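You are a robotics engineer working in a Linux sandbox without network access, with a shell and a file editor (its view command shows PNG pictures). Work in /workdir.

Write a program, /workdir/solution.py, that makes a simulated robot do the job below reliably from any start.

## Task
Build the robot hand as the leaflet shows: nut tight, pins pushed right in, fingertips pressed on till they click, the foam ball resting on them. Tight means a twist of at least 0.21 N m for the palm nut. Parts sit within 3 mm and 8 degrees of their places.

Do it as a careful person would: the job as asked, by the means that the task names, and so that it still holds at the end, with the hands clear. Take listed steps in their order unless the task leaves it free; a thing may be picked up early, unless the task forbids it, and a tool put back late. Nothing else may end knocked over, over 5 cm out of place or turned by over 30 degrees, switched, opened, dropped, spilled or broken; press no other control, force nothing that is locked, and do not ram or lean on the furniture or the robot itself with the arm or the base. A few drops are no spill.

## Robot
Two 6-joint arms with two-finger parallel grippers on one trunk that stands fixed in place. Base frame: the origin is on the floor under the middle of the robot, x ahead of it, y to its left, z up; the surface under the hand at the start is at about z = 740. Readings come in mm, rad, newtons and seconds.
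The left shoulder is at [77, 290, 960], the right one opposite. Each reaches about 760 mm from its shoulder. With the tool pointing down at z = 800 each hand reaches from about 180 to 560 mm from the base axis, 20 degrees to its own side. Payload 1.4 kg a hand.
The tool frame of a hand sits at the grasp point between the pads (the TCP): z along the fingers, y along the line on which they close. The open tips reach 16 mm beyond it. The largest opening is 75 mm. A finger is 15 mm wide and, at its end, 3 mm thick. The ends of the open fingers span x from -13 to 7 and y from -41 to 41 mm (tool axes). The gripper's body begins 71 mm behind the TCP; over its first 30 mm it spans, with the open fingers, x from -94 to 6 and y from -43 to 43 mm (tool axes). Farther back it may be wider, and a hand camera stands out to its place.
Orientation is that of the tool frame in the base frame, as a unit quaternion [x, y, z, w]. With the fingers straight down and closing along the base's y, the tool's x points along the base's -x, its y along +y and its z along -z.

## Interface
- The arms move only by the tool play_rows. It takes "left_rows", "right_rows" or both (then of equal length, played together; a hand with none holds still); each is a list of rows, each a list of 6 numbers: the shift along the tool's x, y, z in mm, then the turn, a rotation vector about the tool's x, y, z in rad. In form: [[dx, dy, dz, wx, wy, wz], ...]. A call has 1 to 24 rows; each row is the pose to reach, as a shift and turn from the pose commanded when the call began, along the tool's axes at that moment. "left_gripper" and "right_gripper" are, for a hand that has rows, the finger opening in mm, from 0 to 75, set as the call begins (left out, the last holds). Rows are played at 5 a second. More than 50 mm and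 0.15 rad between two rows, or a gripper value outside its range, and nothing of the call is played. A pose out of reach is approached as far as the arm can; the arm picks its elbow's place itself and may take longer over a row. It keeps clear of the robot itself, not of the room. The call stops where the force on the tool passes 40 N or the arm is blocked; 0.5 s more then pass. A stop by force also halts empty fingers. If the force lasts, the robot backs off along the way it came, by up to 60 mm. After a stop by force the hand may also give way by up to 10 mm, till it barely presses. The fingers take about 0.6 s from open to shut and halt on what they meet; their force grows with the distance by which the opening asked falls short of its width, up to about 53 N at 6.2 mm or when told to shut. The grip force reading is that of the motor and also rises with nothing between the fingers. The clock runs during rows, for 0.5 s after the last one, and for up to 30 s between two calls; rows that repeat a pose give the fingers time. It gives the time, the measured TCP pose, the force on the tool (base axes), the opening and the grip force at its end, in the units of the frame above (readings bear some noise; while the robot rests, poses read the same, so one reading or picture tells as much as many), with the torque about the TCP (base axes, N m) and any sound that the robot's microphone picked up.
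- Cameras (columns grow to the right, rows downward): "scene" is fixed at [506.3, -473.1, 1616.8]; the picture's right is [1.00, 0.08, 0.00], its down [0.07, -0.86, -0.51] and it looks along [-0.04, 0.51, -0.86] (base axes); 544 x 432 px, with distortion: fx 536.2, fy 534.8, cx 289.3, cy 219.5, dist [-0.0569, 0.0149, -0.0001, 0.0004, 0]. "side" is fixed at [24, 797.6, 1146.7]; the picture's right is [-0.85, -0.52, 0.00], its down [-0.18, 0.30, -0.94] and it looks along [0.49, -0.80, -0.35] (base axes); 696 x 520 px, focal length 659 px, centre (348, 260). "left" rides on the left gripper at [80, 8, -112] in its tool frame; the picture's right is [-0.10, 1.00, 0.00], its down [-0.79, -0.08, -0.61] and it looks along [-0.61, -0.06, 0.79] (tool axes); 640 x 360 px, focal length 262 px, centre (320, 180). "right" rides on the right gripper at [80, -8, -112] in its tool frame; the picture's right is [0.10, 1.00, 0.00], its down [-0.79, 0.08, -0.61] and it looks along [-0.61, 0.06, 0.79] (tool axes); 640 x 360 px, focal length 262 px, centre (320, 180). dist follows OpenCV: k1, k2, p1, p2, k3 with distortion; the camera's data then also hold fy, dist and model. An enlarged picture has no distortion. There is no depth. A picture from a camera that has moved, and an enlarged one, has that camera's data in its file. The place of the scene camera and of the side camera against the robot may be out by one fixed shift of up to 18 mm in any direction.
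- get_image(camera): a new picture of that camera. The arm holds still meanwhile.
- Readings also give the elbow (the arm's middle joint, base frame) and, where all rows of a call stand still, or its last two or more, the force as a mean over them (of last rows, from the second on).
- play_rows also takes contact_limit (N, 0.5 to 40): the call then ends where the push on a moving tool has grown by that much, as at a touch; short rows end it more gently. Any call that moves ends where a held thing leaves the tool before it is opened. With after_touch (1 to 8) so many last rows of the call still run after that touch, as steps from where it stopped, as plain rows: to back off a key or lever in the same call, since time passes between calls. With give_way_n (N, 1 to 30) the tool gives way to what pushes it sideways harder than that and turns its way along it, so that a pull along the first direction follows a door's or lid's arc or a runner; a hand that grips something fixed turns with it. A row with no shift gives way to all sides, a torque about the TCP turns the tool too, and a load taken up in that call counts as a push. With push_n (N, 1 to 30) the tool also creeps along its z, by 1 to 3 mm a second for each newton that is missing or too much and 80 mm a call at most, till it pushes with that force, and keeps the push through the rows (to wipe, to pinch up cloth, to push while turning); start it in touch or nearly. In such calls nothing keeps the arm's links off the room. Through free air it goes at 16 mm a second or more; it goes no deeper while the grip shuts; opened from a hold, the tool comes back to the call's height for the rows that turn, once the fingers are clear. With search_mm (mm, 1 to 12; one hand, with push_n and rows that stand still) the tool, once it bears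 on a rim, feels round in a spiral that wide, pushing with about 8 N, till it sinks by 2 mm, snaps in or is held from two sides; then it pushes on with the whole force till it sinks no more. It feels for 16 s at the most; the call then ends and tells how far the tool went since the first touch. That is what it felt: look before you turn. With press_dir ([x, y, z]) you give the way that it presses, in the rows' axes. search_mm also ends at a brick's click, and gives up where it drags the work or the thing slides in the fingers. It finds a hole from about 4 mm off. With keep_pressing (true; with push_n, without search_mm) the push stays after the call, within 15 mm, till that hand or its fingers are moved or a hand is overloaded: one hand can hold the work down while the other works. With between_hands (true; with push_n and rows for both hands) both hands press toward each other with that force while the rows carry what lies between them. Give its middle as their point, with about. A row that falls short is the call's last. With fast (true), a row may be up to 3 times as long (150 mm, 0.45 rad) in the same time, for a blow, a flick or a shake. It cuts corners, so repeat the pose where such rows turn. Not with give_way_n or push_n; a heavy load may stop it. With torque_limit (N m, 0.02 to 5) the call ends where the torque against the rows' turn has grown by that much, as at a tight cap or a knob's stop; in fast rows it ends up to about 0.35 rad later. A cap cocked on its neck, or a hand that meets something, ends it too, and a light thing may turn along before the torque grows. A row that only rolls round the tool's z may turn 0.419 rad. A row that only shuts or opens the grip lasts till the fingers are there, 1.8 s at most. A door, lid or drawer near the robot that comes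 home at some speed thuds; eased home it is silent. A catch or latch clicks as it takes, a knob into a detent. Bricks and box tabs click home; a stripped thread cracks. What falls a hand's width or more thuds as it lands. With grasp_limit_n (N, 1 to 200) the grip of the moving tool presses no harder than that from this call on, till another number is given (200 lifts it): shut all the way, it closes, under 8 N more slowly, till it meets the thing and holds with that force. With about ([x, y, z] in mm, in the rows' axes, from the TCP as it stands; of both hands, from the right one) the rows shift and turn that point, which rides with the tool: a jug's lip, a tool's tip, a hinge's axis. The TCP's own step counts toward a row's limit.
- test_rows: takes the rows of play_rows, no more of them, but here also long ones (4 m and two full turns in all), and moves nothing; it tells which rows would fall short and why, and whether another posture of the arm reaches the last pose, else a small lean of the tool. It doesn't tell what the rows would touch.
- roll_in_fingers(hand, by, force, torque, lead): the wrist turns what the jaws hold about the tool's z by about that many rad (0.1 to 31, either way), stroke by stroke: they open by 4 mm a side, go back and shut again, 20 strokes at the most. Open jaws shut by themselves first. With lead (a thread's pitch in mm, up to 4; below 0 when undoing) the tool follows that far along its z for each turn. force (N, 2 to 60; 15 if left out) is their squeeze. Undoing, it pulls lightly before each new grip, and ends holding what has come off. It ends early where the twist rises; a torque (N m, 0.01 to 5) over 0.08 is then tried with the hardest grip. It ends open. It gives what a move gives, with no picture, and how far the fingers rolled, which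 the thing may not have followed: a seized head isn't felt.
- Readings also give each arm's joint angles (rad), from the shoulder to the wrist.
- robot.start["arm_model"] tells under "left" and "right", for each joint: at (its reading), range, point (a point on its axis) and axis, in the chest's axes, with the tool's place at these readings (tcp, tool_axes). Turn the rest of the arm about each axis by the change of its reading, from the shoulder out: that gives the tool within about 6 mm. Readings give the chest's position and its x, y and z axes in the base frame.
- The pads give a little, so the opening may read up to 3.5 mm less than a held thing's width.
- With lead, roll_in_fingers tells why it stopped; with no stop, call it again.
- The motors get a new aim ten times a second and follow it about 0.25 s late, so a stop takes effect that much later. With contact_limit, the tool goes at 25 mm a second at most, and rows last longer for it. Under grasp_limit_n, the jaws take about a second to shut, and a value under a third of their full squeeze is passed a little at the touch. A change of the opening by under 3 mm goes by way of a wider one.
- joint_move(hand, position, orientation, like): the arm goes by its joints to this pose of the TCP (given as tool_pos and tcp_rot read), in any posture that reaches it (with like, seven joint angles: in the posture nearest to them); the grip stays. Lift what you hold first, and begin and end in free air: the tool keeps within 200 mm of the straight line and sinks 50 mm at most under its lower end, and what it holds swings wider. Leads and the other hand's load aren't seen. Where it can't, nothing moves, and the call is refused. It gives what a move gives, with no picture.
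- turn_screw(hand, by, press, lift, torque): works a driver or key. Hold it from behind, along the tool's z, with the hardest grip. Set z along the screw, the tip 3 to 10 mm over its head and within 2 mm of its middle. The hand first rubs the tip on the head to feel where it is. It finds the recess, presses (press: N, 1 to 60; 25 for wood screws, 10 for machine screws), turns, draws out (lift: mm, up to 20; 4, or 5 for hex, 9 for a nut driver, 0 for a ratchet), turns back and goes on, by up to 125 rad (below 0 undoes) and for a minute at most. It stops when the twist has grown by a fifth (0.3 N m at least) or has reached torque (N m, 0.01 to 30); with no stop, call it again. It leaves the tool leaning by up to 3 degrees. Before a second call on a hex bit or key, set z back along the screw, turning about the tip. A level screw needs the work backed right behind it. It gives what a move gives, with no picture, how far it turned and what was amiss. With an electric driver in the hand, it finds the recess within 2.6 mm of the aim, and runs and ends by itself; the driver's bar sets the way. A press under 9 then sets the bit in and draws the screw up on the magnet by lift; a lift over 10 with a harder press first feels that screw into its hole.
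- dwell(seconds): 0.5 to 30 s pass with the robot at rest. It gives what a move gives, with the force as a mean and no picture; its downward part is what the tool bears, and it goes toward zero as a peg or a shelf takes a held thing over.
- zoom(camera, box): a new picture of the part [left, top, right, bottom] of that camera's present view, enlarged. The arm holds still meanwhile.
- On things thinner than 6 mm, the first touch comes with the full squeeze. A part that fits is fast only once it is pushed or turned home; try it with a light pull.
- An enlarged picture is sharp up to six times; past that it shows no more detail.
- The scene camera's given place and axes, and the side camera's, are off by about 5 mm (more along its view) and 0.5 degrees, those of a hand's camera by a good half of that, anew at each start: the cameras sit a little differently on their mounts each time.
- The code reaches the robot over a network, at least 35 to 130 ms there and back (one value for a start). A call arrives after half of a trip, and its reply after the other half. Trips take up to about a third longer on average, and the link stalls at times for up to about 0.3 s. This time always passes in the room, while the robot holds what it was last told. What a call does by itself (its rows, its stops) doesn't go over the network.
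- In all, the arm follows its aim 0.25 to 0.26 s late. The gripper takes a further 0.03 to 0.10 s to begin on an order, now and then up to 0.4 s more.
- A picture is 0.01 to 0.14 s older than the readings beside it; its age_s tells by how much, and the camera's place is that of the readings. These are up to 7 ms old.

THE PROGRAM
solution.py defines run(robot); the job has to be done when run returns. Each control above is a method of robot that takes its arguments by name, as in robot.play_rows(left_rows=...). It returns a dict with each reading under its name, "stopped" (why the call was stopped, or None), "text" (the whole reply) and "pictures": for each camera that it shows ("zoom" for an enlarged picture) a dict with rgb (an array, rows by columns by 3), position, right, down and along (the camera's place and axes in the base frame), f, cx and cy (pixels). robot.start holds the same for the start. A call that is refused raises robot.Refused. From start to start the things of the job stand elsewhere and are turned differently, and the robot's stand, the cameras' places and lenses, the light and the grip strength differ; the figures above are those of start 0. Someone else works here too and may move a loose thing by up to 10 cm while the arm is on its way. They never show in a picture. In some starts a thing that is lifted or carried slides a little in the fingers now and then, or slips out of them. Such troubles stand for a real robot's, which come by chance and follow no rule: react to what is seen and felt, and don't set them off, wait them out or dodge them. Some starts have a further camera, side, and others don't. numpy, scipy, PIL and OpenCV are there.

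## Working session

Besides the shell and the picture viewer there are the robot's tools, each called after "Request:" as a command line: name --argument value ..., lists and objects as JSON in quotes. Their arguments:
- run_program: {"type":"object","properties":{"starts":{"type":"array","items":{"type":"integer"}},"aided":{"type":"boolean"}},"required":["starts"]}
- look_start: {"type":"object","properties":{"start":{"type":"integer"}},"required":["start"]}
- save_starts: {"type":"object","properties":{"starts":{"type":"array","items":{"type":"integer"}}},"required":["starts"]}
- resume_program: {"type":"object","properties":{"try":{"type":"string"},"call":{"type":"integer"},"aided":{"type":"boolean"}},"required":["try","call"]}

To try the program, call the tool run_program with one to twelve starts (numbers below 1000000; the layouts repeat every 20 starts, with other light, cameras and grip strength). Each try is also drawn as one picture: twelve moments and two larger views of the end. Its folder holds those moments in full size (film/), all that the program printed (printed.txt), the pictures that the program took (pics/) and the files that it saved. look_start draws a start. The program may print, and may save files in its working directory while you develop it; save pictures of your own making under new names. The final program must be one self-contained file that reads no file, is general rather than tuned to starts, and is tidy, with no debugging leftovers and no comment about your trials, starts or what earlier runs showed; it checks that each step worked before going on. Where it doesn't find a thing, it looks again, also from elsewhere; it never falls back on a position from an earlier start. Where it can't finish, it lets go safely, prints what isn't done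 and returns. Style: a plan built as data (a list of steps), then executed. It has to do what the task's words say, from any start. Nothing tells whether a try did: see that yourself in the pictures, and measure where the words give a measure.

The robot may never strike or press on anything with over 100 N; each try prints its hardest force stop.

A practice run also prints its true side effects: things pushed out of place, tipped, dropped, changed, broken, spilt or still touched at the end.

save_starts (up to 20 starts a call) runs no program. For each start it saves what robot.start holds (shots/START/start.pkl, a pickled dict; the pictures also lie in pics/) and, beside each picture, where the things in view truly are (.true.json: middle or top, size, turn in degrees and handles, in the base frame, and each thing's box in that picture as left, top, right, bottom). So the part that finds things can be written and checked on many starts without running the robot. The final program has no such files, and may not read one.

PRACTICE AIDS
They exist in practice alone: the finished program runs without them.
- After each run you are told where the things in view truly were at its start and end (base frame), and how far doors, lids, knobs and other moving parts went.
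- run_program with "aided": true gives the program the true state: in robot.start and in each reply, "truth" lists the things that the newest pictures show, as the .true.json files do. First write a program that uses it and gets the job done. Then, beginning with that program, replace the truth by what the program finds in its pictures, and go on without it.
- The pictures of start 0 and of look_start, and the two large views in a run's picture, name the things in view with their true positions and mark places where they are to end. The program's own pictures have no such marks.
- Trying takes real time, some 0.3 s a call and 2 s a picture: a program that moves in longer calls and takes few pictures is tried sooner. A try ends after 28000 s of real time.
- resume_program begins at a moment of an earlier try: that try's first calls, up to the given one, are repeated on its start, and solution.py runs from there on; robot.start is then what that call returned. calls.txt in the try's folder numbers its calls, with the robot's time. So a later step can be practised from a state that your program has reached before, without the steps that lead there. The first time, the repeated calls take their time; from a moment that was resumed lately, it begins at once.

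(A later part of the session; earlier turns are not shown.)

View /workdir/runs/040_start210/pics/1007_zoom.png

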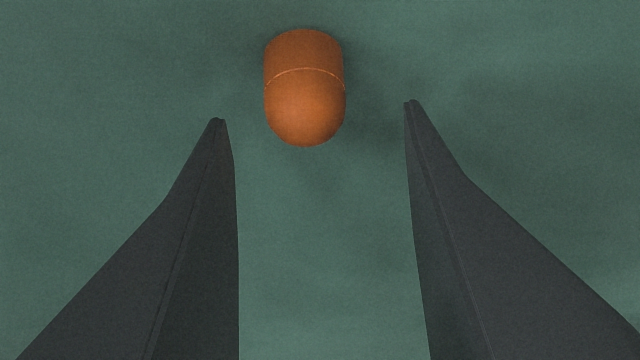

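View /workdir/runs/040_start210/pics/1008_left.png

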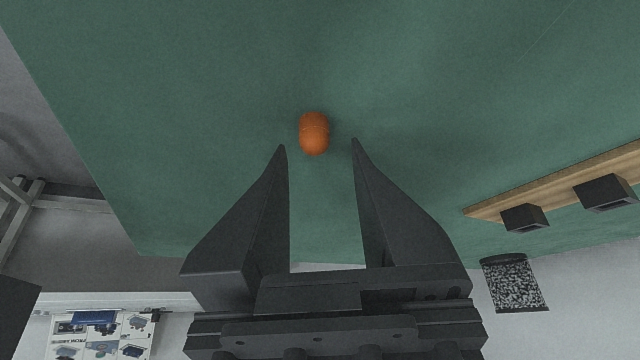

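```bash
cd /workdir && cat src/e_arm.py
```

```text
# ---------------------------------------------------------------- one arm and its camera

NO_LOAD = np.zeros(6)


class Setback(Exception):
    """Something went wrong that a fresh attempt may put right."""


class Astray(Setback):
    """A part is not where it should be."""

    def __init__(self, text, part):
        super().__init__(text)
        self.part = part


def wrench(force=(0, 0, 0), torque=(0, 0, 0)):
    return np.r_[force, torque].astype(float)


def zoom_box(picture, T, centre, radius):
    """The part of a camera's picture that shows a ball of this radius."""
    height, width = picture["rgb"].shape[:2]
    x, y, depth = carry(inv(T), centre)
    scale = picture["f"] / max(depth, 30)
    half = np.array([width / height, 1]) * np.clip(radius * scale, height / 12, height / 2)
    middle = np.clip([picture["cx"] + x * scale, picture["cy"] + y * scale], half, (width, height) - half)
    return [int(round(value)) for value in (*(middle - half), *(middle + half))]


class Arm:
    """Moves in true poses. The errors are the joints' zeros, their sag, and the shift and tilt of the foot."""
    SPRINGS = np.array([80, 80, 80, 10, 10, 10.0])
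    USUAL = np.r_[np.zeros(6), 0, 0.015, 0.01, 0.07, 0.05, 0, np.zeros(6)]
    SCATTER = np.r_[np.full(6, 0.06), 0, 0.02, 0.02, 0.04, 0.04, 0, 10, 10, 5, 0.012, 0.012, 0]

    def __init__(self, robot, side):
        self.robot, self.side, self.lens = robot, side, robot.start["pictures"][side]
        self.chain = Chain(robot.start["arm_model"][side], np.array(robot.start["chest position"]))
        self.errors, self.sightings, self.earlier = self.USUAL, [], []
        self.note(robot.start)
        self.sent, self.goal, self.lead = self.read, self.T, np.zeros(6)
        self.stalk, self.mounts = np.array([80, 7.85 * np.sign(self.chain.foot[1]), -111.6]), []
        self.camera = pose((inv(self.read) @ camera_pose(self.lens))[:3, :3], self.stalk)
        self.held, self.grip, self.origin, self.load, self.neighbour = None, None, None, NO_LOAD, np.zeros((0, 4))
        self.retreat, self.clear, self.halted, self.swaying, self.heard = None, 75.0, False, False, ""

    def note(self, reply):
        self.reply = reply
        self.read = pose(Rotation.from_quat(reply[f"{self.side}_tcp_rot"]).as_matrix(), reply[f"{self.side}_tool_pos"])
        self.width = reply[f"{self.side}_grip_width"]

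    @property
    def q(self):
        q = self.chain.inverse(self.read)
        return np.array(self.reply[f"{self.side}_joint angles"])[Chain.USED] if np.isnan(q).any() else q

    @property
    def T(self):
        return self.true(self.q)

    def _footing(self, errors):
        return shift(*self.chain.points[0]) @ from_row(errors[12:]) @ shift(*-self.chain.points[0])

    def _levers(self, q):
        return -self.chain.jacobian(q, (-44, 0, -110))[2]

    def true(self, q):
        """Where the tool is when the joints read q."""
        sagged = q + self.errors[:6] + self.errors[6:12] * self._levers(q)
        return self._footing(self.errors) @ self.chain.forward(sagged)

    def rough_joints(self, poses):
        return self.chain.inverse(inv(self._footing(self.errors)) @ poses) - self.errors[:6]

    def slack(self, poses):
        return self.chain.slack(self.rough_joints(poses))

    def joints(self, T):
        """What the joints read when the tool is at T."""
        q = self.rough_joints(T)
        if np.isnan(q).any():
            raise Setback(f"out of the {self.side} arm's reach")
        return q - self.errors[6:12] * self._levers(q)

    def learn(self, T):
        """Takes in that the tool truly is at T now. Sightings from an earlier place may lie a little off together."""
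        self.sightings.append((self.q, self._levers(self.q), inv(T)))

        def misses(shares):
            errors = self.USUAL + shares[:18] * self.SCATTER
            footing = self._footing(errors)
            places = (self.sightings, footing), (self.earlier, standing(*shares[18:] * (12, 12, 0.02), 0) @ footing)
            rows = [to_row(back @ foot @ self.chain.forward(q + errors[:6] + errors[6:12] * levers))
                    for sightings, foot in places for q, levers, back in sightings]
            return np.r_[np.ravel(rows / np.repeat([0.5, 0.0025], 3)), shares]

        self.errors = self.USUAL + least_squares(misses, np.zeros(21), method="lm").x[:18] * self.SCATTER
        self.goal = self.true(self.chain.inverse(self.sent) - self.lead)

    def play(self, path, opening=None, **options):
        """Plays a path of joint angles. Any stop but one on torque is a setback."""
        poses, last = [], self.sent
        for q in path:
            T = self.chain.forward(q)
            count = int(max(np.divide(gap(last, T), (48, 0.145)))) + 1
            poses += [blend(last, T, (k + 1) / count) for k in range(count)]
            last = T
        if opening is not None:
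            options[f"{self.side}_gripper"] = float(np.clip(opening, 0, 75))
        for chunk in np.array_split(poses or [self.sent], max(1, -(-len(poses) // 24))):
            rows = [to_row(inv(self.sent) @ T).tolist() for T in chunk]
            self.note(self.robot.play_rows(**{f"{self.side}_rows": rows}, **options))
            self.sent, self.heard = chunk[-1], self.heard + str(self.reply.get("heard", ""))
            if self.reply["stopped"] or "out of reach" in self.reply["text"]:
                self.goal, self.lead, self.load = self.T, np.zeros(6), self.burden()
                self.sent, self.halted = self.chain.forward(self.q + self.strain(self.q, self.load)), True
                if "torque_limit" not in options:
                    raise Setback(f"the {self.side} arm {self.reply['stopped'] or 'fell short'}")
                return

    def set_jaws(self, opening, squeeze=200.0):
        self.play([], opening, grasp_limit_n=squeeze)

    def burden(self):
        return wrench(EZ * self.held.kind.weight) if self.held else NO_LOAD

    def strain(self, q, load):
        """How far the soft joints have to be led to bear a force and torque at the TCP."""
        return self.chain.jacobian(q).T @ load / self.SPRINGS if load.any() else 0.0

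    def follow(self, poses, load=None, **options):
        """Goes through true poses, a row each, while the load that the tool bears changes to load."""
        loads = np.linspace(self.load, self.load if load is None else load, len(poses) + 1)[1:]
        path = [q + self.lead + self.strain(q, part) for q, part in zip(map(self.joints, poses), loads)]
        self.goal, self.load = poses[-1], loads[-1]
        self.play(path, **options)

    def glide(self, T, step=12.0, rows=1, **options):
        """Goes in a straight line, at most step mm a row."""
        count = max(rows, int(max(np.divide(gap(self.goal, T), (step, step / 120)))) + 1)
        self.follow([blend(self.goal, T, (k + 1) / count) for k in range(count)], **options)

    def settle(self, T, within=1.0, step=12.0):
        """Goes to T and leads the joints against their friction till the readings agree."""
        if T is not self.goal:
            self.glide(T, step)
        for _ in range(3):
            if gap(self.T, T)[0] < within:
                break
            self.lead = np.clip(self.lead + 0.7 * (self.joints(T) - self.q), -0.03, 0.03)
            self.follow([T])

    def back_off(self):
        """Leaves close quarters for the pose of retreat; with no part held, eases off and opens first."""
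        if self.retreat is not None:
            if not self.held:
                self.lead = np.zeros(6)
                self.follow([self.T] * 3, NO_LOAD)
                self.set_jaws(self.clear)
            retreat, self.retreat = self.retreat, None
            self.glide(retreat, load=self.burden())

    def sweep(self, path):
        """Travels along a path of joint angles."""
        self.lead, self.goal, self.swaying = np.zeros(6), self.true(path[-1]), True
        self.play([q + self.strain(q, self.load) for q in path])
        if self.halted and not self.held:
            self.halted = False
            if max(np.divide(gap(self.sent, self.read), (6, 0.03))) > 1:
                self.sent = self.read
                self.play(path[-1:])

    def calm(self):
        """Stands still till the soft arm has stopped swaying."""
        for _ in range(3 * self.swaying):
            before, self.swaying = self.read, False
            self.play([])
            if gap(before, self.read)[0] < 2:
                break

    def look(self, centre=None, radius=None):
        """A view from the hand, enlarged round a point if one is given."""
        self.calm()
        if centre is None:
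            picture = self.robot.get_image(camera=self.side)["pictures"][self.side]
        else:
            box = zoom_box(self.lens, self.T @ self.camera, centre, radius)
            picture = self.robot.zoom(camera=self.side, box=box)["pictures"]["zoom"]
        self.note(self.reply)
        given = camera_pose(picture)
        self.mounts.append(np.r_[given[:3, 3] - carry(self.read, self.stalk), to_row(inv(self.read) @ given)[3:]])
        offset, twist = np.split(np.median(self.mounts, axis=0), 2)
        self.read = shift(*-offset) @ given @ turn(-twist) @ shift(*-self.stalk)
        return View(picture, self.T @ self.camera)

    def find_camera(self):
        """Measures how the camera sits on the gripper from the jaws' outlines."""
        fit = Fit(EYE, doubt(EYE, self.camera, 2.5, 0.2))
        for opening in (75, 45, 15):
            self.set_jaws(opening)
            view, shape = self.look(self.T[:3, 3], 32), jaws(self.width)
            view.T = self.camera
            start = fit.T if fit.length else slide(view, shape, [EYE], reach=8)[0]
            fit = refine(view, shape, fit, start=start)
        self.camera = inv(fit.T) @ self.camera
```

```bash
cd /workdir && cat src/i_work.py
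```

```text
# ---------------------------------------------------------------- getting about and looking

LOOKS = ((0, 0, 0), (0, 85, 0), (30, 50, 25), (40, 0, 0), (30, -50, -25), (0, -85, 0), (-25, 0, 0))
LOOKOUTS = ((330, 100), (330, 400), (550, 400), (550, 100))
PARKED = 80


def folded(arm, degrees):
    """The tool's pose with the arm drawn in and swung to its own side."""
    swung = standing(*arm.chain.foot, np.sign(arm.chain.foot[1]) * degrees * DEG, TABLE + 290)
    return swung @ shift(240) @ turn(-EY * 25 * DEG) @ DOWN


class Scout:
    """Takes the arms through free air, one at a time, and finds things with the cameras."""

    def __init__(self, robot):
        self.robot, self.arms = robot, [Arm(robot, side) for side in ("left", "right")]
        self.bench, self.out = Bench(self.arms), list(self.arms)
        self.scene = camera_pose(robot.start["pictures"]["scene"])
        for arm, other in permutations(self.arms):
            links = other.chain.links(other.joints(folded(other, PARKED)))
            joints = [carry(links[j], other.chain.points[j]) for j in (1, 2, 3)]
            arm.neighbour = balls(np.linspace(joints[:2], joints[1:], 7).reshape(-1, 3), 56)

    def travel(self, arm, T, opening=None):
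        for other in self.arms:
            if other is not arm:
                self.park(other)
        self.out = [arm]
        self.fly(arm, T, opening)

    def fly(self, arm, T, opening=None):
        """Takes the tool to T. Empty jaws narrow before they set out, or widen when they are there."""
        change = 0 if opening is None or arm.held else opening - arm.width
        if change < -1:
            arm.set_jaws(opening)
        shape = gripper(arm.width)
        if arm.held:
            shape.add(arm.held.kind.shape, arm.grip.T)
        arm.sweep(route(arm, T, shape, self.bench.cloud(arm.held)))
        if change > 1:
            arm.set_jaws(opening)
        if arm.held:
            arm.held.T = arm.T @ arm.grip.T

    def park(self, arm):
        if arm in self.out:
            self.fly(arm, folded(arm, PARKED))
            self.out.remove(arm)

    def viewpoint(self, arm, centre, distance, pitch=0, roll=0, lean=0):
        """A pose from which the hand's camera sees a point past the jaws, leaning more if it is far."""
        cloud, sight = self.bench.cloud(arm.held), unit((0, -0.34, 1))
        for more in range(14):
            T = turn(EZ * heading(centre[:2] - arm.chain.foot)) @ turn(-EY * (pitch + 4 * more) * DEG)
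            T = T @ turn(EX * lean * DEG) @ DOWN @ turn(EZ * roll * DEG)
            T = shift(*centre) @ T @ shift(*-carry(arm.camera, sight * (distance + 8 * more)))
            if arm.slack(T) > 0.03 and room(arm, gripper(75), T, cloud) >= FAR:
                return T
        return None

    def overview(self):
        """The scene camera's view, with the arms out of its way."""
        view = View(self.robot.start["pictures"]["scene"], self.scene)
        for arm in (a for a in self.arms if not a.held):
            self.park(arm)
        for arm in self.arms:
            wrist = view.project(carry(arm.T, arm.chain.wrist))
            if not self.out and np.linalg.norm(np.subtract(*view.on_level([wrist, view.centre], TABLE))) < 600:
                self.travel(arm, folded(arm, -PARKED))
        return View(mosaic(self.robot, "scene", 3), self.scene)

    def glances(self, stations):
        """Wide views from the hands, over each (arm, place) that can be reached."""
        for arm, place in stations:
            T = self.viewpoint(arm, np.r_[place[:2], TABLE], 400 if arm.held else 340)
            if T is not None:
                with suppress(Setback):
                    self.travel(arm, T, 75)
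                    arm.calm()
                    view = View(mosaic(self.robot, arm.side, 2), arm.T @ arm.camera)
                    view.colours[shadow(view, jaws(arm.width), arm.T, 2)] = KNOWN
                    yield view

    def search(self, found, near=None):
        """Looks near a place, then from the scene camera, then from all round, till found(view) holds."""
        close = [(arm, near) for arm in self.out if near is not None]
        around = [(arm, (x, y * np.sign(arm.chain.foot[1]))) for arm in [a for a in self.arms if a.held] or self.arms
                  for x, y in LOOKOUTS]
        return any(map(found, self.glances(close))) or found(self.overview()) or any(map(found, self.glances(around)))

    def muster(self, kinds, near=None):
        """Makes sure that the places of all parts of these kinds are known."""
        if any(map(self.bench.missing, kinds)) and not self.search(lambda v: self.bench.discover(v, kinds, True), near):
            raise Setback("not to be found: " + ", ".join(k.name for k in kinds if self.bench.missing(k)))

    def calibrate(self, arm):
        """Learns an arm's errors by looking at the wrist base from several sides."""
        base = self.bench.base
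        arm.earlier, arm.sightings = arm.sightings or arm.earlier, []
        for distance, look in product((230, 300), LOOKS):
            known = len(arm.sightings + arm.earlier)
            T = self.viewpoint(arm, base.centre, distance + 50 * (known < 2), *look)
            if T is None or distance > 230 and len(arm.sightings) > 5:
                continue
            with suppress(Setback):
                self.travel(arm, T, 75)
                reach = (60, 40, 25)[min(known, 2)]
                view = arm.look(base.centre, 60 + reach)
                eye = view.T[:3, 3]
                for seen in slide(view, BASE.shape, [base.T], reach=reach, grain=2):
                    T = shift(*eye) @ swing(base.centre - eye, carry(seen, BASE.middle) - eye) @ shift(*-eye) @ base.T
                    fit = Fit(T, doubt(T, T, 15, 6))
                    fit = self.bench.measure(arm, view, [base], fit, 10, spun(T, T[:3, 3], T[:3, 2], (0, 4, -4, 8, -8)))
                    for _ in range(2):
                        fit = self.bench.measure(arm, view, [base], Fit(fit.T, doubt(T, T, 15, 6)))
                    if fit.score > GOOD:
                        arm.learn(base.T @ inv(fit.T) @ arm.T)
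        if len(arm.sightings) < 3:
            arm.sightings = []
            raise Astray(f"the {arm.side} hand does not see the wrist base", base)

    def locate(self, arm, reach):
        """Measures what is built, from where the hand is, and gives the view."""
        bench, (centre, radius) = self.bench, self.bench.extent()
        view = arm.look(centre, radius + reach)
        level = standing(*centre[:2], heading(bench.base.T[:3, 0]))
        prior = Fit(level, doubt(level, shift(*centre), (reach / 2, reach / 2, 2), (0.5, 0.5, reach / 3)))
        guesses = spun(level, centre, EZ, np.linspace(-reach / 2, reach / 2, 5))
        fit = bench.measure(arm, view, bench.body, prior, reach, guesses)
        if fit.length > 20 and fit.score < GOOD - 0.05:
            if reach < 20:
                return self.locate(arm, 20)
            raise Astray("the hand that is being built is not where it was", bench.base)
        bench.move(bench.base, fit.T)
        return view

    def sight(self, arm, part, known=None):
        """Measures a loose part where it rests, afresh or adding to an earlier fit."""
        level = shift(*part.centre)
        view = arm.look(part.centre, part.kind.radius + (6 if known else 22))
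        if known:
            fit = self.bench.measure(arm, view, [part], Fit(part.T, known.doubt + doubt(part.T, level, 0.5, 0.3)), 4)
        else:
            prior = Fit(part.T, doubt(part.T, level, (15, 15, 3), (1, 1, 10)))
            fit = self.bench.measure(arm, view, [part], prior, 22, spun(part.T, part.centre, EZ, (0, 5, -5)))
        if fit.score < GOOD:
            if known:
                return self.sight(arm, part)
            raise Astray(f"the {part.kind.name} is not where it was", part)
        part.T = fit.T
        if not known and (part.kind is NUT or part.kind.waist and part.rolls):
            T = fit.T @ shift(z=2 * part.kind.waist) @ DOWN
            other = self.bench.measure(arm, view, [part], Fit(T, doubt(T, level, 2, 1)))
            if other.score ** 2 * other.length > fit.score ** 2 * fit.length:
                part.T = other.T
                raise Setback(f"the {part.kind.name} lies the other way round")
        return fit

    def inspect(self, arm, part, home):
        """Looks from where it shows best how far a part that was built in stands from home."""
        bench, kind = self.bench, part.kind
        centre, radius = bench.extent()

        def telling(T):
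            view = View(arm.lens, T @ arm.camera)
            screens = [*bench.screens(view, part.centre, kind.radius, part), Shape().add(jaws(75), T)]
            return np.sum(Trace(view, kind.shape, home, screens).slopes(home)[:, 2] ** 2)

        poses = [self.viewpoint(arm, centre, 140 + 1.3 * radius, *look) for look in LOOKS]
        for T in sorted((T for T in poses if T is not None), key=telling)[:-4:-1]:
            self.travel(arm, T, 75)
            seat, part.built = inv(bench.base.T) @ home, False
            try:
                view = self.locate(arm, 20)
            finally:
                part.T = home = bench.base.T @ seat
                part.built = True
            starts = [home @ shift(z=height) for height in np.arange(0, kind.depth + 3, 2)]
            fits = [bench.measure(arm, view, [part], Fit(T, doubt(T, T, (0.5, 0.5, 1.5), 2))) for T in starts]
            fit = max(fits, key=lambda f: f.score)
            if fit.score > GOOD:
                part.T = fit.T
                return (inv(home) @ fit.T)[2, 3]
        return np.inf


# ---------------------------------------------------------------- handling parts

DETOUR = 0.8
LIFTING_REACH = 560.0
THREAD, PITCH, TIGHT = 8.0, 1.25, 0.31


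def nearest_like(kind, T, near):
    """Of the poses of a part that look like T, the one that is turned least from near."""
    spin = heading((inv(T) @ near)[:3, 0])
    return T @ turn(EZ * (spin if kind.fold >= 6 else spin - wrap(spin, 2 * np.pi / kind.fold)))


class Handler(Scout):
    """Picks parts up, puts them down and puts them in their seats."""

    def __init__(self, robot):
        super().__init__(robot)
        self.way, self.shunned = None, []

    def ways(self, options):
        """Each (arm, grasp); those that went wrong in this step are liked less."""
        found = []
        for arm, grasp in product(self.arms, options):
            failures = sum(a is arm and g.tool is grasp.tool for a, g in self.shunned)
            found.append((arm, replace(grasp, cost=grasp.cost + 0.6 * failures)))
        return found

    def source(self, part, options=None, cloud=None):
        cloud = self.bench.cloud(part) if cloud is None else cloud
        return Site(self.ways(options or part.rest.grasps), part.T @ part.kind.turns, EZ * part.kind.hover, cloud)

    def nearest_foot(self, part):
        return min((arm.chain.foot for arm in self.arms), key=lambda foot: np.linalg.norm(foot - part.centre[:2]))

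    def way_out(self, part):
        """The direction that brings a part nearer or into the open; along or square to one that can roll."""
        foot = self.nearest_foot(part)
        way = foot - part.centre[:2]
        if np.linalg.norm(way) < 620:
            places = self.bench.free_places(part.kind.radius + 35, self.bench.cloud(part))
            reach, apart = cdist([foot, self.bench.base.T[:2, 3]], places)
            way = min(places[(np.abs(reach - 450) < 150) & (apart > 150)] - part.centre[:2], key=np.linalg.norm)
        return turn(EZ * (heading(way) - part.rolls * wrap(heading(way) - heading(part.T[:3, 2]), np.pi / 2)))[:3, 0]

    def poke(self, part, cloud):
        """The holds of the shut jaws' tip on top of a part, before and after it is dragged."""
        skin, way = carry(part.T, part.kind.skin), self.way_out(part)
        top = skin[skin[:, 2] > np.percentile(skin[:, 2], 80) - 1]
        spot = top[np.argsort(np.linalg.norm(top - top.mean(0) + 9 * way - 6 * EZ, axis=1))[:6]].mean(0)
        place = inv(part.T) @ shift(*spot) @ turn(EZ * heading(way))
        pokes = [poke for poke in POKES if not part.rolls or abs(poke.tool[1, 2]) < 0.1]
        ways = self.ways([replace(poke, tool=place @ poke.tool) for poke in pokes])
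        return transfer(*(Site(ways, shift(*way * far) @ part.T[None], 40 * EZ, cloud) for far in (0, 70)))[1:]

    def drag(self, part, hold, end):
        """Drags a part under the jaws' tip. A tall one tips, so the tip eases off early and lets it lie down."""
        arm, way = hold.arm, unit((end.T - hold.T)[:3, 3])
        self.reach_for(part, replace(hold, opening=0))
        arm.glide(arm.goal, rows=6, load=wrench(-EZ * 4))
        arm.glide(shift(*way * (15 if part.centre[2] > TABLE + 20 else 45)) @ arm.goal, 3)
        arm.glide(shift(*way * 25) @ arm.goal, 3, load=wrench(EZ))
        arm.retreat = shift(z=40) @ arm.goal
        raise Astray(f"the {part.kind.name} had to be dragged within reach", part)

    def unblock(self, part):
        """Makes room for a grasp on a part: puts a neighbour aside or, failing that, drags the part itself."""
        loose = [p for p in self.bench.parts if not p.built and p.rest is not UPRIGHT and gap(p.T, part.T)[0] < 250]
        for dragging, other in product((False, True), sorted(loose, key=lambda p: gap(p.T, part.T)[0])):
            cloud = self.bench.cloud(part, other)
            holds = self.poke(part, cloud) if dragging and part in loose else [self.source(part, cloud=cloud).choice()]
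            if holds[0] and other is part:
                return self.drag(part, *holds)
            if holds[0] and self.source(other).choice():
                hulls = [carry(h.T @ h.grasp.tool, gripper(h.opening).skin(12)) for h in holds]
                return self.put_aside(other, reserved=[balls(np.vstack(hulls), 2)])
        raise Setback(f"no hand gets at the {part.kind.name}")

    def stops(self, part, rest, cloud):
        """Poses in which a part could be put down, most of them nearby, each with its like poses."""
        kind, places = part.kind, self.bench.free_places(part.kind.radius + 22, cloud)
        places = places[np.argsort(np.linalg.norm(places - part.centre[:2], axis=1))]
        places = np.vstack([places[:40], places[40:800:9]])
        if not len(places):
            raise Setback(f"no room to put the {kind.name} down")
        return np.array([T @ kind.turns for place in places for T in kind.resting(rest, place, 30 * DEG)])

    def reach_for(self, part, hold):
        """Brings the open jaws round a part, measuring it on the way down."""
        arm, grasp = self.way = hold.arm, hold.grasp
        tool, fit = inv(part.T) @ hold.T @ grasp.tool, None
        self.travel(arm, shift(z=hold.hover) @ part.T @ tool, hold.opening)
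        arm.retreat, arm.clear = arm.goal, hold.opening
        for height in (18, 0):
            if part.built and part.kind is not BASE:
                self.locate(arm, 6)
            else:
                fit = self.sight(arm, part, fit)
            arm.settle(shift(z=height) @ part.T @ tool, 3 if height else 1.2)
        arm.retreat = shift(z=hold.hover) @ arm.goal
        return tool

    def seize(self, part, hold):
        """Shuts the jaws on a part; gives the tool's pose in the part's frame."""
        part.T = hold.T
        tool = self.reach_for(part, hold)
        hold.arm.set_jaws(0, part.kind.squeeze)
        if abs(hold.arm.width + 1 - hold.grasp.width) > 3.5:
            raise Setback(f"the jaws missed the {part.kind.name}")
        return tool

    def lanes(self, base):
        """The ways to slide the wrist base in: the cost, the hold, the poses on the way and the parts in the way."""
        loose = [p for p in self.bench.parts if not p.built]
        for arm, swerve in product(self.arms, np.radians((0, 20, -20, 40, -40))):
            inward = np.r_[arm.chain.foot - base.centre[:2], 0]
            move = carry(turn(EZ * swerve), inward - (LIFTING_REACH - 40) * unit(inward)) / np.cos(swerve)
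            poses = np.array([shift(*move * share) @ base.T for share in np.linspace(0, 1, 5)])
            apart = {p: cdist(poses[:, :2, 3], carry(p.T, p.kind.skin)[:, :2]).min(1) for p in loose}
            blockers = [p for p in loose if apart[p].min() < min(apart[p][0], 100 if p.rest is UPRIGHT else 75)]
            if not any(p.rest is UPRIGHT for p in blockers):
                ways, cloud = [way for way in self.ways(TOWS) if way[0] is arm], self.bench.cloud(base, *blockers)
                sites = [Site(ways, T[None], EZ * BASE.hover, cloud) for T in poses[::2]]
                cost, way = min((sum(site.cost(way) for site in sites), way) for way in range(len(ways)))
                if np.isfinite(cost):
                    yield cost + 0.01 * np.linalg.norm(move) + 0.5 * len(blockers), sites[0].best(way), poses, blockers

    def tow(self, base, hold, poses, blockers):
        """Clears a lane and slides the wrist base along it by its post, bearing some of its weight."""
        arm, move = hold.arm, (poses[-1] - poses[0])[:3, 3]
        swept = Shape().add(BASE.shape).add(gripper(hold.opening), hold.grasp.tool).skin(12)
        for part in blockers:
            self.put_aside(part, reserved=[balls(carry(T, swept), 2) for T in poses])
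        self.seize(base, hold)
        start, arm.retreat = arm.T, shift(*move) @ arm.retreat
        arm.glide(arm.goal, rows=4, load=wrench(0.35 * BASE.weight * (EZ + unit(move))))
        arm.glide(shift(*move) @ arm.goal, 5)
        base.T = shift(*(arm.T - start)[:2, 3]) @ base.T
        arm.back_off()

    def pick(self, part, hold):
        arm, tool = hold.arm, self.seize(part, hold)
        grip = inv(arm.T) @ part.T
        pinch = carry(grip @ tool, (0, 0, 9))
        grip = shift(pinch[0], 0, pinch[2]) @ swing((grip @ tool)[:3, 1], EY) @ shift(*-pinch) @ grip
        start, weight = arm.T[2, 3], wrench(EZ * part.kind.weight)
        if part.kind is BASE:
            arm.glide(arm.goal, rows=4, load=0.7 * weight)
            arm.load, arm.retreat = weight, None
        else:
            for rise in (16, 12, 8):
                if arm.T[2, 3] < start + 6:
                    arm.glide(shift(z=rise) @ arm.goal, 6, load=weight)
            if arm.T[2, 3] < start + 6:
                raise Setback(f"the {part.kind.name} does not come up")
        arm.held, arm.origin = part, replace(hold, T=part.T)
        arm.grip = Fit(grip, doubt(grip, shift(z=9), (0.7, 0.4, 0.7), 1))
        arm.back_off()

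    def put_down(self, hold):
        arm = hold.arm
        self.travel(arm, shift(z=hold.hover) @ hold.T @ inv(arm.grip.T))
        with suppress(Setback):
            self.check_grip(arm)
        tool, arm.retreat, arm.clear = hold.T @ inv(arm.grip.T), arm.goal, hold.opening
        arm.settle(shift(z=8) @ tool, 2)
        arm.glide(shift(z=-3) @ tool, 2.5, load=NO_LOAD)
        arm.held.T, arm.held = shift(*(arm.T - tool)[:2, 3]) @ hold.T, None
        arm.back_off()

    def spare(self, part, ways, rest, reserved=(), tilts=()):
        """The holds on a part at the places that are free and not reserved. From a tilt it settles by itself."""
        cloud = np.vstack([self.bench.cloud(part), *reserved])
        poses = self.stops(part, rest, cloud).reshape(-1, 4, 4)
        if tilts:
            level = poses[np.abs(poses[:, 2, 1]) < 0.1]
            poses = (level[:, None] @ spun(EYE, part.kind.middle, EY, tilts)).reshape(-1, 4, 4)
        site = Site(ways, poses, EZ * part.kind.hover, cloud)
        site.efforts += toll(poses, part.T) + 0.06 * np.resize(np.abs(tilts), len(poses))
        return site

    def put_aside(self, part, rest=None, **more):
        spare = partial(self.spare, ways=self.ways(part.rest.grasps), rest=rest or part.rest, **more)
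        self.put_down(self.fetch(part, spare))

    def put_back(self, arm):
        """Frees a hand: a finger that stood goes back where it stood, anything else on the table."""
        part = arm.held
        rest = part.kind.rest(arm.origin.T)
        if rest is UPRIGHT:
            self.insert(arm.origin)
            part.T, arm.held = arm.origin.T, None
            return arm.back_off()
        hold = self.spare(part, [(arm, arm.origin.grasp)], rest).choice()
        if not hold:
            raise Setback(f"no way to put the {part.kind.name} down")
        self.put_down(hold)

    def stand_up(self, part):
        """Turns a part that has fallen back into its usual rest, a quarter turn at a time."""
        rests = part.kind.rests
        while part.rest is not rests[0] and rests[0] is not UPRIGHT:
            self.put_aside(part, rests[rests.index(part.rest) - 1], tilts=(-12, -6, 0, 6, 12))

    def fetch(self, part, target):
        """Picks a part up in a grasp that suits target(part), if need be by way of a stop on the table."""
        for _ in range(5):
            source, seat = self.source(part), target(part)
            if source.choice() is None:
                self.unblock(part)
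                continue
            cost, take, leave = transfer(source, seat)
            if cost > 1.5 and part.rest is not UPRIGHT:
                detour, first, stop = relay(source, seat, self.stops(part, part.rest, source.cloud))
                if detour + DETOUR < cost:
                    self.pick(part, first)
                    self.put_down(stop)
                    continue
            if not take:
                break
            self.pick(part, take)
            return leave
        raise Setback(f"no grasp takes the {part.kind.name} to its place")

    def check_grip(self, arm, far=True):
        """Measures how the part sits between the jaws; it may have slid or turned there."""
        part = arm.held
        view = arm.look(carry(arm.T @ arm.grip.T, part.kind.middle), part.kind.radius + 8)
        part.T = arm.T @ arm.grip.T

        def measured(shifts, turns, *search):
            slip = doubt(arm.grip.T, shift(z=9), (shifts, 0.3, shifts), (0.5, turns, 0.5))
            return self.bench.measure(arm, view, [part], Fit(part.T, arm.grip.doubt + slip), *search)

        best = measured(0.7, 1.5)
        if best.length < 20:
            return
        sight = unit(part.centre - view.T[:3, 3])
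        for span, margin in ((4, 1.08), (10, 1.25))[:1 + (far and best.score < GOOD)]:
            turned = spun(part.T, carry(arm.T, 9 * EZ), arm.T[:3, 1], np.linspace(-2.4 * span, 2.4 * span, 7))
            guesses = [shift(*sight * span * k) @ T for k in (0, 0.8, -0.8) for T in turned]
            slid = measured(0.7 * span, 1.3 * span, 2 * span, guesses)
            best = slid if slid.merit > best.merit * margin else best
        if best.score < GOOD - 0.1:
            raise Setback(f"the {part.kind.name} does not sit right in the jaws")
        part.T, arm.grip = best.T, Fit(inv(arm.T) @ best.T, best.doubt)

    def aim(self, arm, host, seat):
        """Measures the held part and its seat from close by; gives the part's pose at home."""
        self.check_grip(arm)
        part = arm.held
        mouth = carry(host.T @ seat @ shift(z=part.kind.depth / 2), part.kind.middle * (part.kind is not FINGER))
        view = arm.look(mouth, min(part.kind.radius + 25, 50))
        prior = Fit(host.T, doubt(host.T, shift(*mouth), 0.7, 0.3))
        if host.kind is FINGER:
            prior.doubt += doubt(host.T, host.T @ shift(z=14), 0.2, (1, 2, 0.5))
            fit = self.bench.measure(arm, view, [host], prior, 7)
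        else:
            fit = self.bench.measure(arm, view, [host, *(p for p in self.bench.body if p is not host)], prior)
        if fit.score < GOOD - 0.05:
            self.locate(arm, 6)
            fit.T = host.T
        return nearest_like(part.kind, fit.T @ seat, part.T)

    def press(self, arm, tool, out, aim, least):
        """Pushes the held part on by one stage, feeling round if it catches; tells whether it got there."""
        goal, across = shift(*out * aim) @ tool, swing(EZ, out)
        arm.glide(goal, 2, load=NO_LOAD)
        spiral = circle(1, 0, np.arange(20)) * 3.5 * np.sin(np.linspace(0, np.pi, 20))[:, None]
        for push, offsets in product(arm.held.kind.pushes, (np.zeros((2, 3)), spiral)):
            arm.follow([shift(*offset) @ goal for offset in carry(across, offsets)], wrench(-out * push))
            beside, short = np.split((arm.T - tool)[:3, 3] @ across[:3, :3], [2])
            if short < least:
                return np.linalg.norm(beside) < 5
        return False

    def push_home(self, arm, tool, home):
        """The last push. Tells whether the part is seen at home or, if it is a fingertip, heard to snap on."""
        part, out = arm.held, home[:3, 2]
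        if part.kind is TIP:
            for push in (6, 9, 12, 15, 18):
                arm.glide(tool, rows=2, load=wrench(-out * push))
                if "snap" in arm.heard or "click" in arm.heard:
                    arm.glide(tool, rows=2, load=wrench(-out * (push + 3)))
                    return True
            return False
        arm.glide(tool, rows=2, load=wrench(-out * part.kind.pushes[-1]))
        self.check_grip(arm, far=False)
        return (inv(home) @ part.T)[2, 3] < part.kind.sinks and angle_between(part.T[:3, 2], out) < 10 * DEG

    def insert(self, hold, host=None, seat=None):
        """Brings the held part before its seat on a host, or to the hold's own pose, and pushes it in gently."""
        arm, part, home = hold.arm, hold.arm.held, hold.T
        kind = part.kind
        self.travel(arm, home @ shift(z=kind.depth + 30) @ inv(arm.grip.T))
        arm.retreat, arm.clear, arm.heard = arm.goal, hold.opening, ""
        for nudge in np.multiply(kind.nudge, (0, 1, -1, 2, -2)):
            self.check_grip(arm)
            if host:
                self.locate(arm, 6)
                home = nearest_like(kind, host.T @ seat, part.T)
                arm.settle(home @ shift(z=kind.depth + 13) @ inv(arm.grip.T), 1.5, 8)
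                home = self.aim(arm, host, seat)
            out = home[:3, 2]
            tool = shift(*nudge * unit(np.cross(arm.T[:3, 1], out))) @ home @ inv(arm.grip.T)
            arm.settle(shift(*out * (kind.depth + 4)) @ tool, 0.8, 4)
            inside = all(self.press(arm, tool, out, *stage) for stage in kind.stages)
            if (inside or gap(arm.T, tool)[0] < kind.sinks) and self.push_home(arm, tool, home):
                break
            arm.glide(shift(*out * (kind.depth + 25)) @ tool, 4, load=arm.burden())
            caught = (arm.T - tool)[:3, 3] @ out < kind.depth - 1
            if caught:
                break
        else:
            raise Setback(f"the {kind.name} does not go in")
        arm.retreat = tool @ shift(z=-50) if hold.grasp.skew else shift(*out * (kind.depth + 30)) @ tool

    def screw(self, arm, nut, height):
        """Turns the nut down, stroke by stroke, till it takes a twist of TIGHT more than running free."""
        axis, tool = shift(*nut.T[:3, 3]), shift(z=-height) @ arm.goal

        def at(angle, rise):
            return shift(z=rise) @ axis @ turn(EZ * angle) @ inv(axis) @ tool

        def twist():
            return arm.reply[f"{arm.side}_torque"][2]

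        def end(way, angle=0.0):
            while arm.slack(at(angle + way, 4)) > 0.08 and room(arm, gripper(36), at(angle + way, 0), cloud) > 12:
                angle += way
            return angle

        cloud, idle = self.bench.cloud(*self.bench.built), []
        first, last = end(8 * DEG), end(-8 * DEG)
        for _ in range(int(1.6 * THREAD / PITCH * 2 * np.pi / max(first - last, 1)) + 2):
            middle = (first + last) / 2
            angle = heading((arm.T @ inv(at(middle, 0)))[:3, 0]) + middle
            arm.follow([at(a, height + 0.5) for a in np.linspace(angle, first, int(abs(first - angle) / 0.14) + 2)])
            arm.settle(arm.goal, 1.5)
            arm.set_jaws(0)
            stroke = np.linspace(first, last, int((first - last) / 0.14) + 2)
            heights = np.maximum(height - (first - stroke) * PITCH / (2 * np.pi), 0)
            arm.follow([at(a, h) for a, h in zip(stroke, heights)], wrench(-EZ * 2), torque_limit=0.2)
            height, free = heights[-1], np.median(idle or [0.05])
            if arm.reply["stopped"] or twist() > free + 0.1:
                for _ in range(14):
                    before, further = twist(), axis @ turn(-EZ * 3 * DEG) @ inv(axis) @ arm.goal
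                    arm.follow([further if arm.slack(further) > 0.02 else arm.goal] * 2)
                    if (before + twist()) / 2 > free + TIGHT:
                        return
            else:
                idle.append(twist())
            arm.follow([arm.T], NO_LOAD)
            arm.set_jaws(36)
        raise Setback("the nut does not get tight")
```

```bash
cd /workdir && sed -n 925,950p runs/039_start210/calls.txt | cut -c1-420
```

```text
925 1404.8 s play_rows
926 1405.8 s play_rows
927 1407.3 s play_rows
928 1408.3 s play_rows
929 1409.7 s play_rows
930 1426.9 s play_rows
931 1430.3 s play_rows
932 1431.5 s play_rows
933 1436.2 s play_rows
934 1440.3 s play_rows
935 1441.2 s play_rows
936 1441.3 s zoom
937 1442.5 s play_rows
938 1443.3 s play_rows
939 1444.1 s play_rows
940 1445.0 s play_rows
941 1445.0 s zoom
942 1446.1 s play_rows
943 1446.9 s play_rows
944 1447.7 s play_rows
945 1448.5 s play_rows
946 1449.5 s play_rows
947 1450.8 s play_rows
948 1451.8 s play_rows
949 1453.2 s play_rows
950 1467.2 s play_rows
```

```bash
cd /workdir && ls runs/040_start210 && cat runs/040_start210/printed.txt | cut -c1-1500; grep -n "^TIP" -A12 src/c_parts.py; cat tools/stub.py; cat tools/devlib.py | head -120
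```

```text
calls.txt
film
film.png
pics
printed.txt
solution.py
clock: 1448.5
left_tool_pos: [343.3, -180.9, 769.0]
left_tcp_rot: [0.484, 0.854, -0.098, 0.164]
left_wrist_force: [-0.4, -0.6, -0.7]
left_torque: [0.01, 0.0, -0.03]
left_grip_width: 36.0
left_gripper_force: 0.0
left_joint angles: [1.037, 1.166, 0.0, 0.867, 0.724, 1.564, 0.005]
left_elbow: [194.0, 73.9, 1064.0]
right_tool_pos: [108.0, -541.2, 1036.9]
right_tcp_rot: [0.622, 0.751, -0.156, 0.155]
right_wrist_force: [-0.3, -1.3, -0.2]
right_torque: [-0.02, -0.02, 0.03]
right_grip_width: 35.5
right_gripper_force: 0.1
right_joint angles: [-1.34, -0.312, 0.0, 1.876, 1.138, 1.63, 0.03]
right_elbow: [46.0, -241.1, 1211.1]
left joints allow a turn about the tool's z of: [2.094, -2.094]
chest position: [0.1, 0.0, 959.9]
chest axes: [[1.0, 0.0, 0.0], [0.0, 1.0, 0.0], [0.0, 0.0, 1.0]]
[{'name': 'fingertip', 'centre': [354.0, 46.0, 915.0], 'size': [16.0, 16.0, 21.0], 'yaw': 105.0, 'tilt': 2, 'foot_top_z': [905.0, 926.0]}, {'name': 'fingertip', 'centre': [380.0, -41.0, 750.0], 'size': [16.0, 16.0, 21.0], 'yaw': -91.0, 'tilt': 0, 'foot_top_z': [740.0, 761.0]}, {'name': 'fingertip', 'centre': [338.0, -184.0, 750.0], 'size': [16.0, 16.0, 21.0], 'yaw': -160.0, 'tilt': 0, 'foot_top_z': [740.0, 761.0]}]
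217:TIP = Kind("fingertip", Shape().lathe((8, 0), (8, 12.3)).globe(8, 12.3).rings((8, 0)), {ORANGE: 0.6},
218-           [Rest(EYE, grasps(shift(z=3), 16)), fallen(shift(z=8) @ FLAT, shift(-10.5, 0, 2), 16)],
219-           count=3, hover=45, waist=9.5, depth=9, stages=((4, 6),))
220-BALL = Kind("foam ball", Shape().globe(24.9, 25), {LIGHT: 0.85}, [Rest(EYE, grasps(shift(z=16), 50))],
221-            depth=9, stages=((0, 5),), pushes=(0.7,), sinks=6, pace=12, squeeze=8)
222-UPRIGHT = FINGER.rests[0]
223-KINDS = (BASE, PLATE, FINGER, BALL, MOTOR, NUT, PIN, TIP)
224-CLAMPS, CLAMPED = either_way(inv(FLAT) @ shift(6, 0, -5) @ QUARTER, 55), 46.1
225-TOWS = [grasp for yaw in range(0, 360, 15) for grasp in grasps(standing(0, 0, yaw * DEG, 62), 8, (34, 44, 54))]
226-POKES = [poking(*angles) for angles in product(range(0, 360, 12), (10, 40, 68), (0, 90, -90))]
227-HOLDER = Shape().solid(corners((-13, 13), (-13, 13), (-1, 21)))
import sys; sys.path.insert(0,'/workdir/tools')
from devlib import *
def run(robot): dev_run(robot)
import glob,os
os.environ.setdefault('OMP_NUM_THREADS','1')
for _f in sorted(glob.glob('/workdir/src/[a-y]_*.py'))+['/workdir/tools/dev.py']:
    exec(compile(open(_f).read(),_f,'exec'))
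```

View /workdir/runs/040_start210/pics/1009_scene.png

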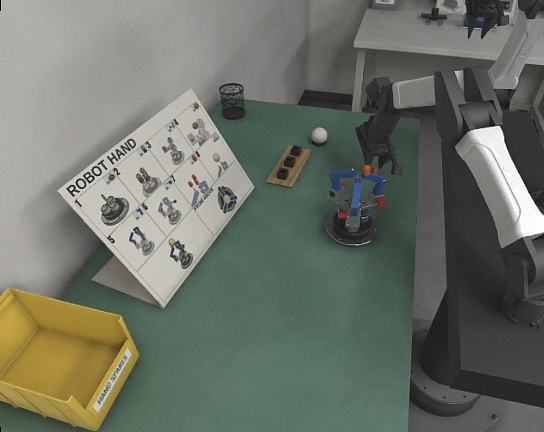

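```bash
cd /workdir && cat tools/dev.py; ls runs/039_start210/pics | tail -150 | grep png | head -40
```

```text
"""development helpers: exec'd after devlib in the same namespace"""
import pickle,time,os
from PIL import Image
np.set_printoptions(suppress=True,linewidth=200,precision=1)
def truth_parts(truth):
    out=[]
    for t in truth:
        c=t['centre']; n=t['name']; y=t['yaw']*DEG
        if 'base' in n: out.append(Part(BASE,standing(*c[:2],y+90*DEG)))
        elif 'plate' in n: out.append(Part(PLATE,standing(*c[:2],y+90*DEG)@shift(-11.3)))
        elif 'motor' in n: out.append(Part(MOTOR,standing(*c[:2])))
        elif 'nut' in n: out.append(Part(NUT,standing(*c[:2])))
        elif 'robot finger' in n: out.append(Part(FINGER,standing(*c[:2],y,795.4)@turn(-EY*2*DEG)@shift(9.2,0,-47.5)))
        elif 'pin' in n: out.append(Part(PIN,standing(*c[:2],y+90*DEG)@shift(-6)@PIN.rests[0]))
        elif 'fingertip' in n: out.append(Part(TIP,standing(*c[:2])))
        elif 'ball' in n: out.append(Part(BALL,standing(*c[:2])))
    return out
def rd(T):
    r=to_row(T); r[3:]/=DEG; return r
def overlay(view,shape,T,screens,up=1.5):
    im=cv2.resize(view.rgb,None,fx=up,fy=up,interpolation=cv2.INTER_CUBIC)
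    tr=Trace(view,shape,T,screens,most=700)
    if len(tr.points):
        tr.seek(4); m,t=tr.misses(T,max(1,0.3*view.scale(T[:3,3])))
        for p,tt in zip(tr.pixels,t): cv2.circle(im,tuple(np.round(((p+.5)*up-.5)*16).astype(int).tolist()),12,(0,255,0) if tt>.3 else (255,0,255),-1,cv2.LINE_AA,4)
    return im
FITS=[0]; LOGF=[None]
def dlog(*a):
    if LOGF[0] is None: LOGF[0]=open('dev.txt','w',buffering=1)
    print(*a,file=LOGF[0])
_measure=Bench.measure
KEEP=[True]
def measure(self,arm,view,parts,prior,*a,**k):
    f=_measure(self,arm,view,parts,prior,*a,**k); FITS[0]+=1
    part=parts[0]; shape=joined(parts); pts=carry(f.T,shape.points()); c=pts.mean(0)
    scr=self.screens(view,c,np.linalg.norm(pts-c,axis=1).max(),*parts)+[Shape().add(jaws(arm.width),arm.T)]
    if KEEP[0]:
        os.makedirs('fit',exist_ok=True); im=overlay(view,shape,f.T,scr); cv2.putText(im,f'{FITS[0]} {f.score:.2f}',(5,25),0,.8,(255,255,0),2); Image.fromarray(im).save(f'fit/{FITS[0]:03d}.jpg',quality=85)
        pickle.dump(dict(call=arm.robot.n,f=view.f,centre=view.centre,C=view.T,tool=arm.T,width=arm.width,held=arm.held,parts=parts,all=self.parts,prior=prior,fit=f,args=(a,k)),open(f'fit/{FITS[0]:03d}.pkl','wb'))
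    d=carry(f.T,part.kind.middle)-carry(prior.T,part.kind.middle)
    dlog(f'  fit {FITS[0]} c{arm.robot.n} t={arm.reply["clock"]:.0f} {arm.side[0]} {part.kind.name}{"*" if part is arm.held else ""}{"+%d"%(len(parts)-1) if len(parts)>1 else ""} s={f.score:.2f} n={f.length:.0f} d={d} r={rd(f.T@inv(prior.T))[3:]} z={f.T[2,3]-TABLE:.1f} tilt={f.T[:2,2]/DEG}')
    return f
Bench.measure=measure
import copyreg
KINDS_BY_NAME={k.name:k for k in (BASE,MOTOR,PLATE,NUT,FINGER,PIN,TIP,BALL)}
def _kind(n): return KINDS_BY_NAME[n]
copyreg.pickle(Kind,lambda k:(_kind,(k.name,)))
def _none(): return None
class Counting:
    def __init__(s,robot,n=0): s.r=robot; s.n=n; s.start=robot.start; s.Refused=robot.Refused; s.truth=None; s.pics=0; s.log=open('replies.txt','w',buffering=1); s.rec=open('replies.pkl','wb',buffering=0); pickle.dump(robot.start,s.rec)
    def __reduce__(s): return (_none,())
    def __getattr__(s,name):
        f=getattr(s.r,name)
        def call(**k):
            s.n+=1; r=f(**k); s.truth=r.get('truth',s.truth); s.pics+=bool(r.get('pictures'))
            extra={a:b for a,b in r.items() if not a.startswith(('left_','right_','chest')) and a not in('stopped','text','clock','pictures','truth','taken') and 'stop' not in a and 'joints allow' not in a and 'of its own' not in a}
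            if extra or r.get('stopped'): dlog('   call',s.n,name,r.get('stopped'),extra)
            print(f'#{s.n} {name}',r['text'],file=s.log)
            pickle.dump((name,k,{**r,'pictures':{c:{**p,'rgb':cv2.imencode('.png',np.uint8(p['rgb']))[1]} for c,p in r.get('pictures',{}).items()}}),s.rec)
            if r.get('clock',0)>LIMIT[0]: print('TIME LIMIT'); raise Enough
            return r
        return call
LIMIT=[2600]
def save(w,tag):
    pickle.dump((w,w.robot.n,w.robot.start),open(f'state_{w.robot.n}.pkl','wb')); dlog('=== saved',tag,w.robot.n)
def load(robot,path):
    w,n,start=pickle.load(open('/workdir/runs/'+path,'rb')); w.robot=Counting(robot,n); w.robot.start=start
    for a in w.arms: a.robot=w.robot
    for arm, other in permutations(w.arms):
        if not hasattr(arm,'neighbour'):
            links = other.chain.links(other.joints(folded(other, PARKED)))
            joints = [carry(links[j], other.chain.points[j]) for j in (1, 2, 3)]
            arm.neighbour = balls(np.linspace(joints[:2], joints[1:], 7).reshape(-1, 3), 56)
    if not hasattr(w.bench,'area'): w.bench.area=np.ones(GRID.shape[:2],bool)
    plan=w.plan=make_plan(); w.todo=plan[[s.text for s in plan].index(w.todo[0].text):]
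    return w
def _logged(cls,name,text):
    f=getattr(cls,name)
    def g(self,*a,**k):
        r=f(self,*a,**k); dlog(' ',name,text(self,r,*a)); return r
    setattr(cls,name,g)
def _hold(h): return f'{h.arm.side[0]} lean {-np.arcsin((h.T@h.grasp.tool)[2,0])/DEG:.0f} open {h.opening:.0f} cost {h.cost:.2f}'
_logged(Handler,'pick',lambda s,r,p,h:f'{p.kind.name} {_hold(h)} w={h.arm.width} at {h.T[:2,3]}')
_logged(Handler,'put_down',lambda s,r,h:f'{_hold(h)} at {h.T[:2,3]} yaw {heading(h.T[:3,0])/DEG:.0f}')
_logged(Handler,'insert',lambda s,r,h,*a:f'{_hold(h)} load={h.arm.load[:3]} F={h.arm.reply[h.arm.side+"_wrist_force"]}')
_logged(Handler,'press',lambda s,r,a,tool,out,aim,least:f'c{a.robot.n} aim {aim} {r} at {(a.T-tool)[:3,3]@out:.1f} side={np.cross(out,np.cross((a.T-tool)[:3,3],out))} push {np.linalg.norm(a.load):.1f} F={a.reply[a.side+"_wrist_force"]}')
_logged(Scout,'inspect',lambda s,r,a,p,h:f'{p.kind.name} {r:.2f}')
_route=route
def route(arm,goal,shape,cloud,*a):
    p=_route(arm,goal,shape,cloud,*a); rm=[room(arm,shape,arm.true(q),cloud) for q in p]
    if min(rm)<min(8,rm[0]-2,rm[-1]-2): dlog('   tight route',np.round(rm).astype(int).tolist())
    return p
class Enough(BaseException): pass
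def dev_run(robot,state=None,until=None,first=None):
    import traceback
    w=load(robot,state) if state else Builder(Counting(robot),make_plan())
    t0=time.process_time()
    class Todo(list):
        def __reduce__(s): return (list,(list(s),))
        def __getitem__(s,i):
            r=list.__getitem__(s,i)
            if isinstance(i,slice):
                w.todo=Todo(r); save(w,f'after {list.__getitem__(s,0).text} t={max(a.reply["clock"] for a in w.arms):.0f} cpu={time.process_time()-t0:.0f}')
                if until and until in list.__getitem__(s,0).text: raise Enough
                return w.todo
            return r
    w.todo=Todo(w.todo); rec=Builder.recover
    def recover(self,sb): dlog('!!! setback',sb,' < '.join(f.name for f in traceback.extract_tb(sb.__traceback__)[::-1])); return rec(self,sb)
    Builder.recover=recover
    try:
        if first: first(w)
        sb=w.work()
    except Enough: return
    if w.todo:
        print('FAILED at',w.todo[0].text)
        for action in (w.recover,w.withdraw):
            with suppress(Setback,robot.Refused): action(sb)
    else: print('built')
def simulate_drops(plan):
    """plan: {kind name: (nth sweep with it in the jaws, share of the way)}"""
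    sweep=Arm.sweep; count={}
    def dropping(self,path):
        if self.held:
            k=self.held.kind.name; count[k]=count.get(k,0)+1
            if k in plan and count[k]==plan[k][0]:
                cut=int(len(path)*plan[k][1]); dlog('### simulated drop',k,cut,len(path))
                if cut: sweep(self,path[:cut])
                dlog('### at',(self.T@self.grip.T)[:3,3])
                self.goal=self.true(path[cut:cut+3][-1]); self.play([q+self.strain(q,self.load) for q in path[cut:cut+3]],self.width+8); self.set_jaws(0)
                raise Setback(f'simulated drop')
        sweep(self,path)
    Arm.sweep=dropping
556_zoom.png
557_zoom.png
567_zoom.png
575_zoom.png
582_zoom.png
584_zoom.png
594_zoom.png
595_zoom.png
600_zoom.png
601_zoom.png
610_zoom.png
617_zoom.png
623_zoom.png
626_zoom.png
635_zoom.png
636_zoom.png
641_zoom.png
642_zoom.png
651_zoom.png
658_zoom.png
662_zoom.png
664_zoom.png
676_zoom.png
677_zoom.png
682_zoom.png
683_zoom.png
693_zoom.png
700_zoom.png
708_zoom.png
712_zoom.png
722_zoom.png
735_zoom.png
738_zoom.png
747_zoom.png
748_zoom.png
751_zoom.png
752_zoom.png
765_zoom.png
773_zoom.png
781_zoom.png
```

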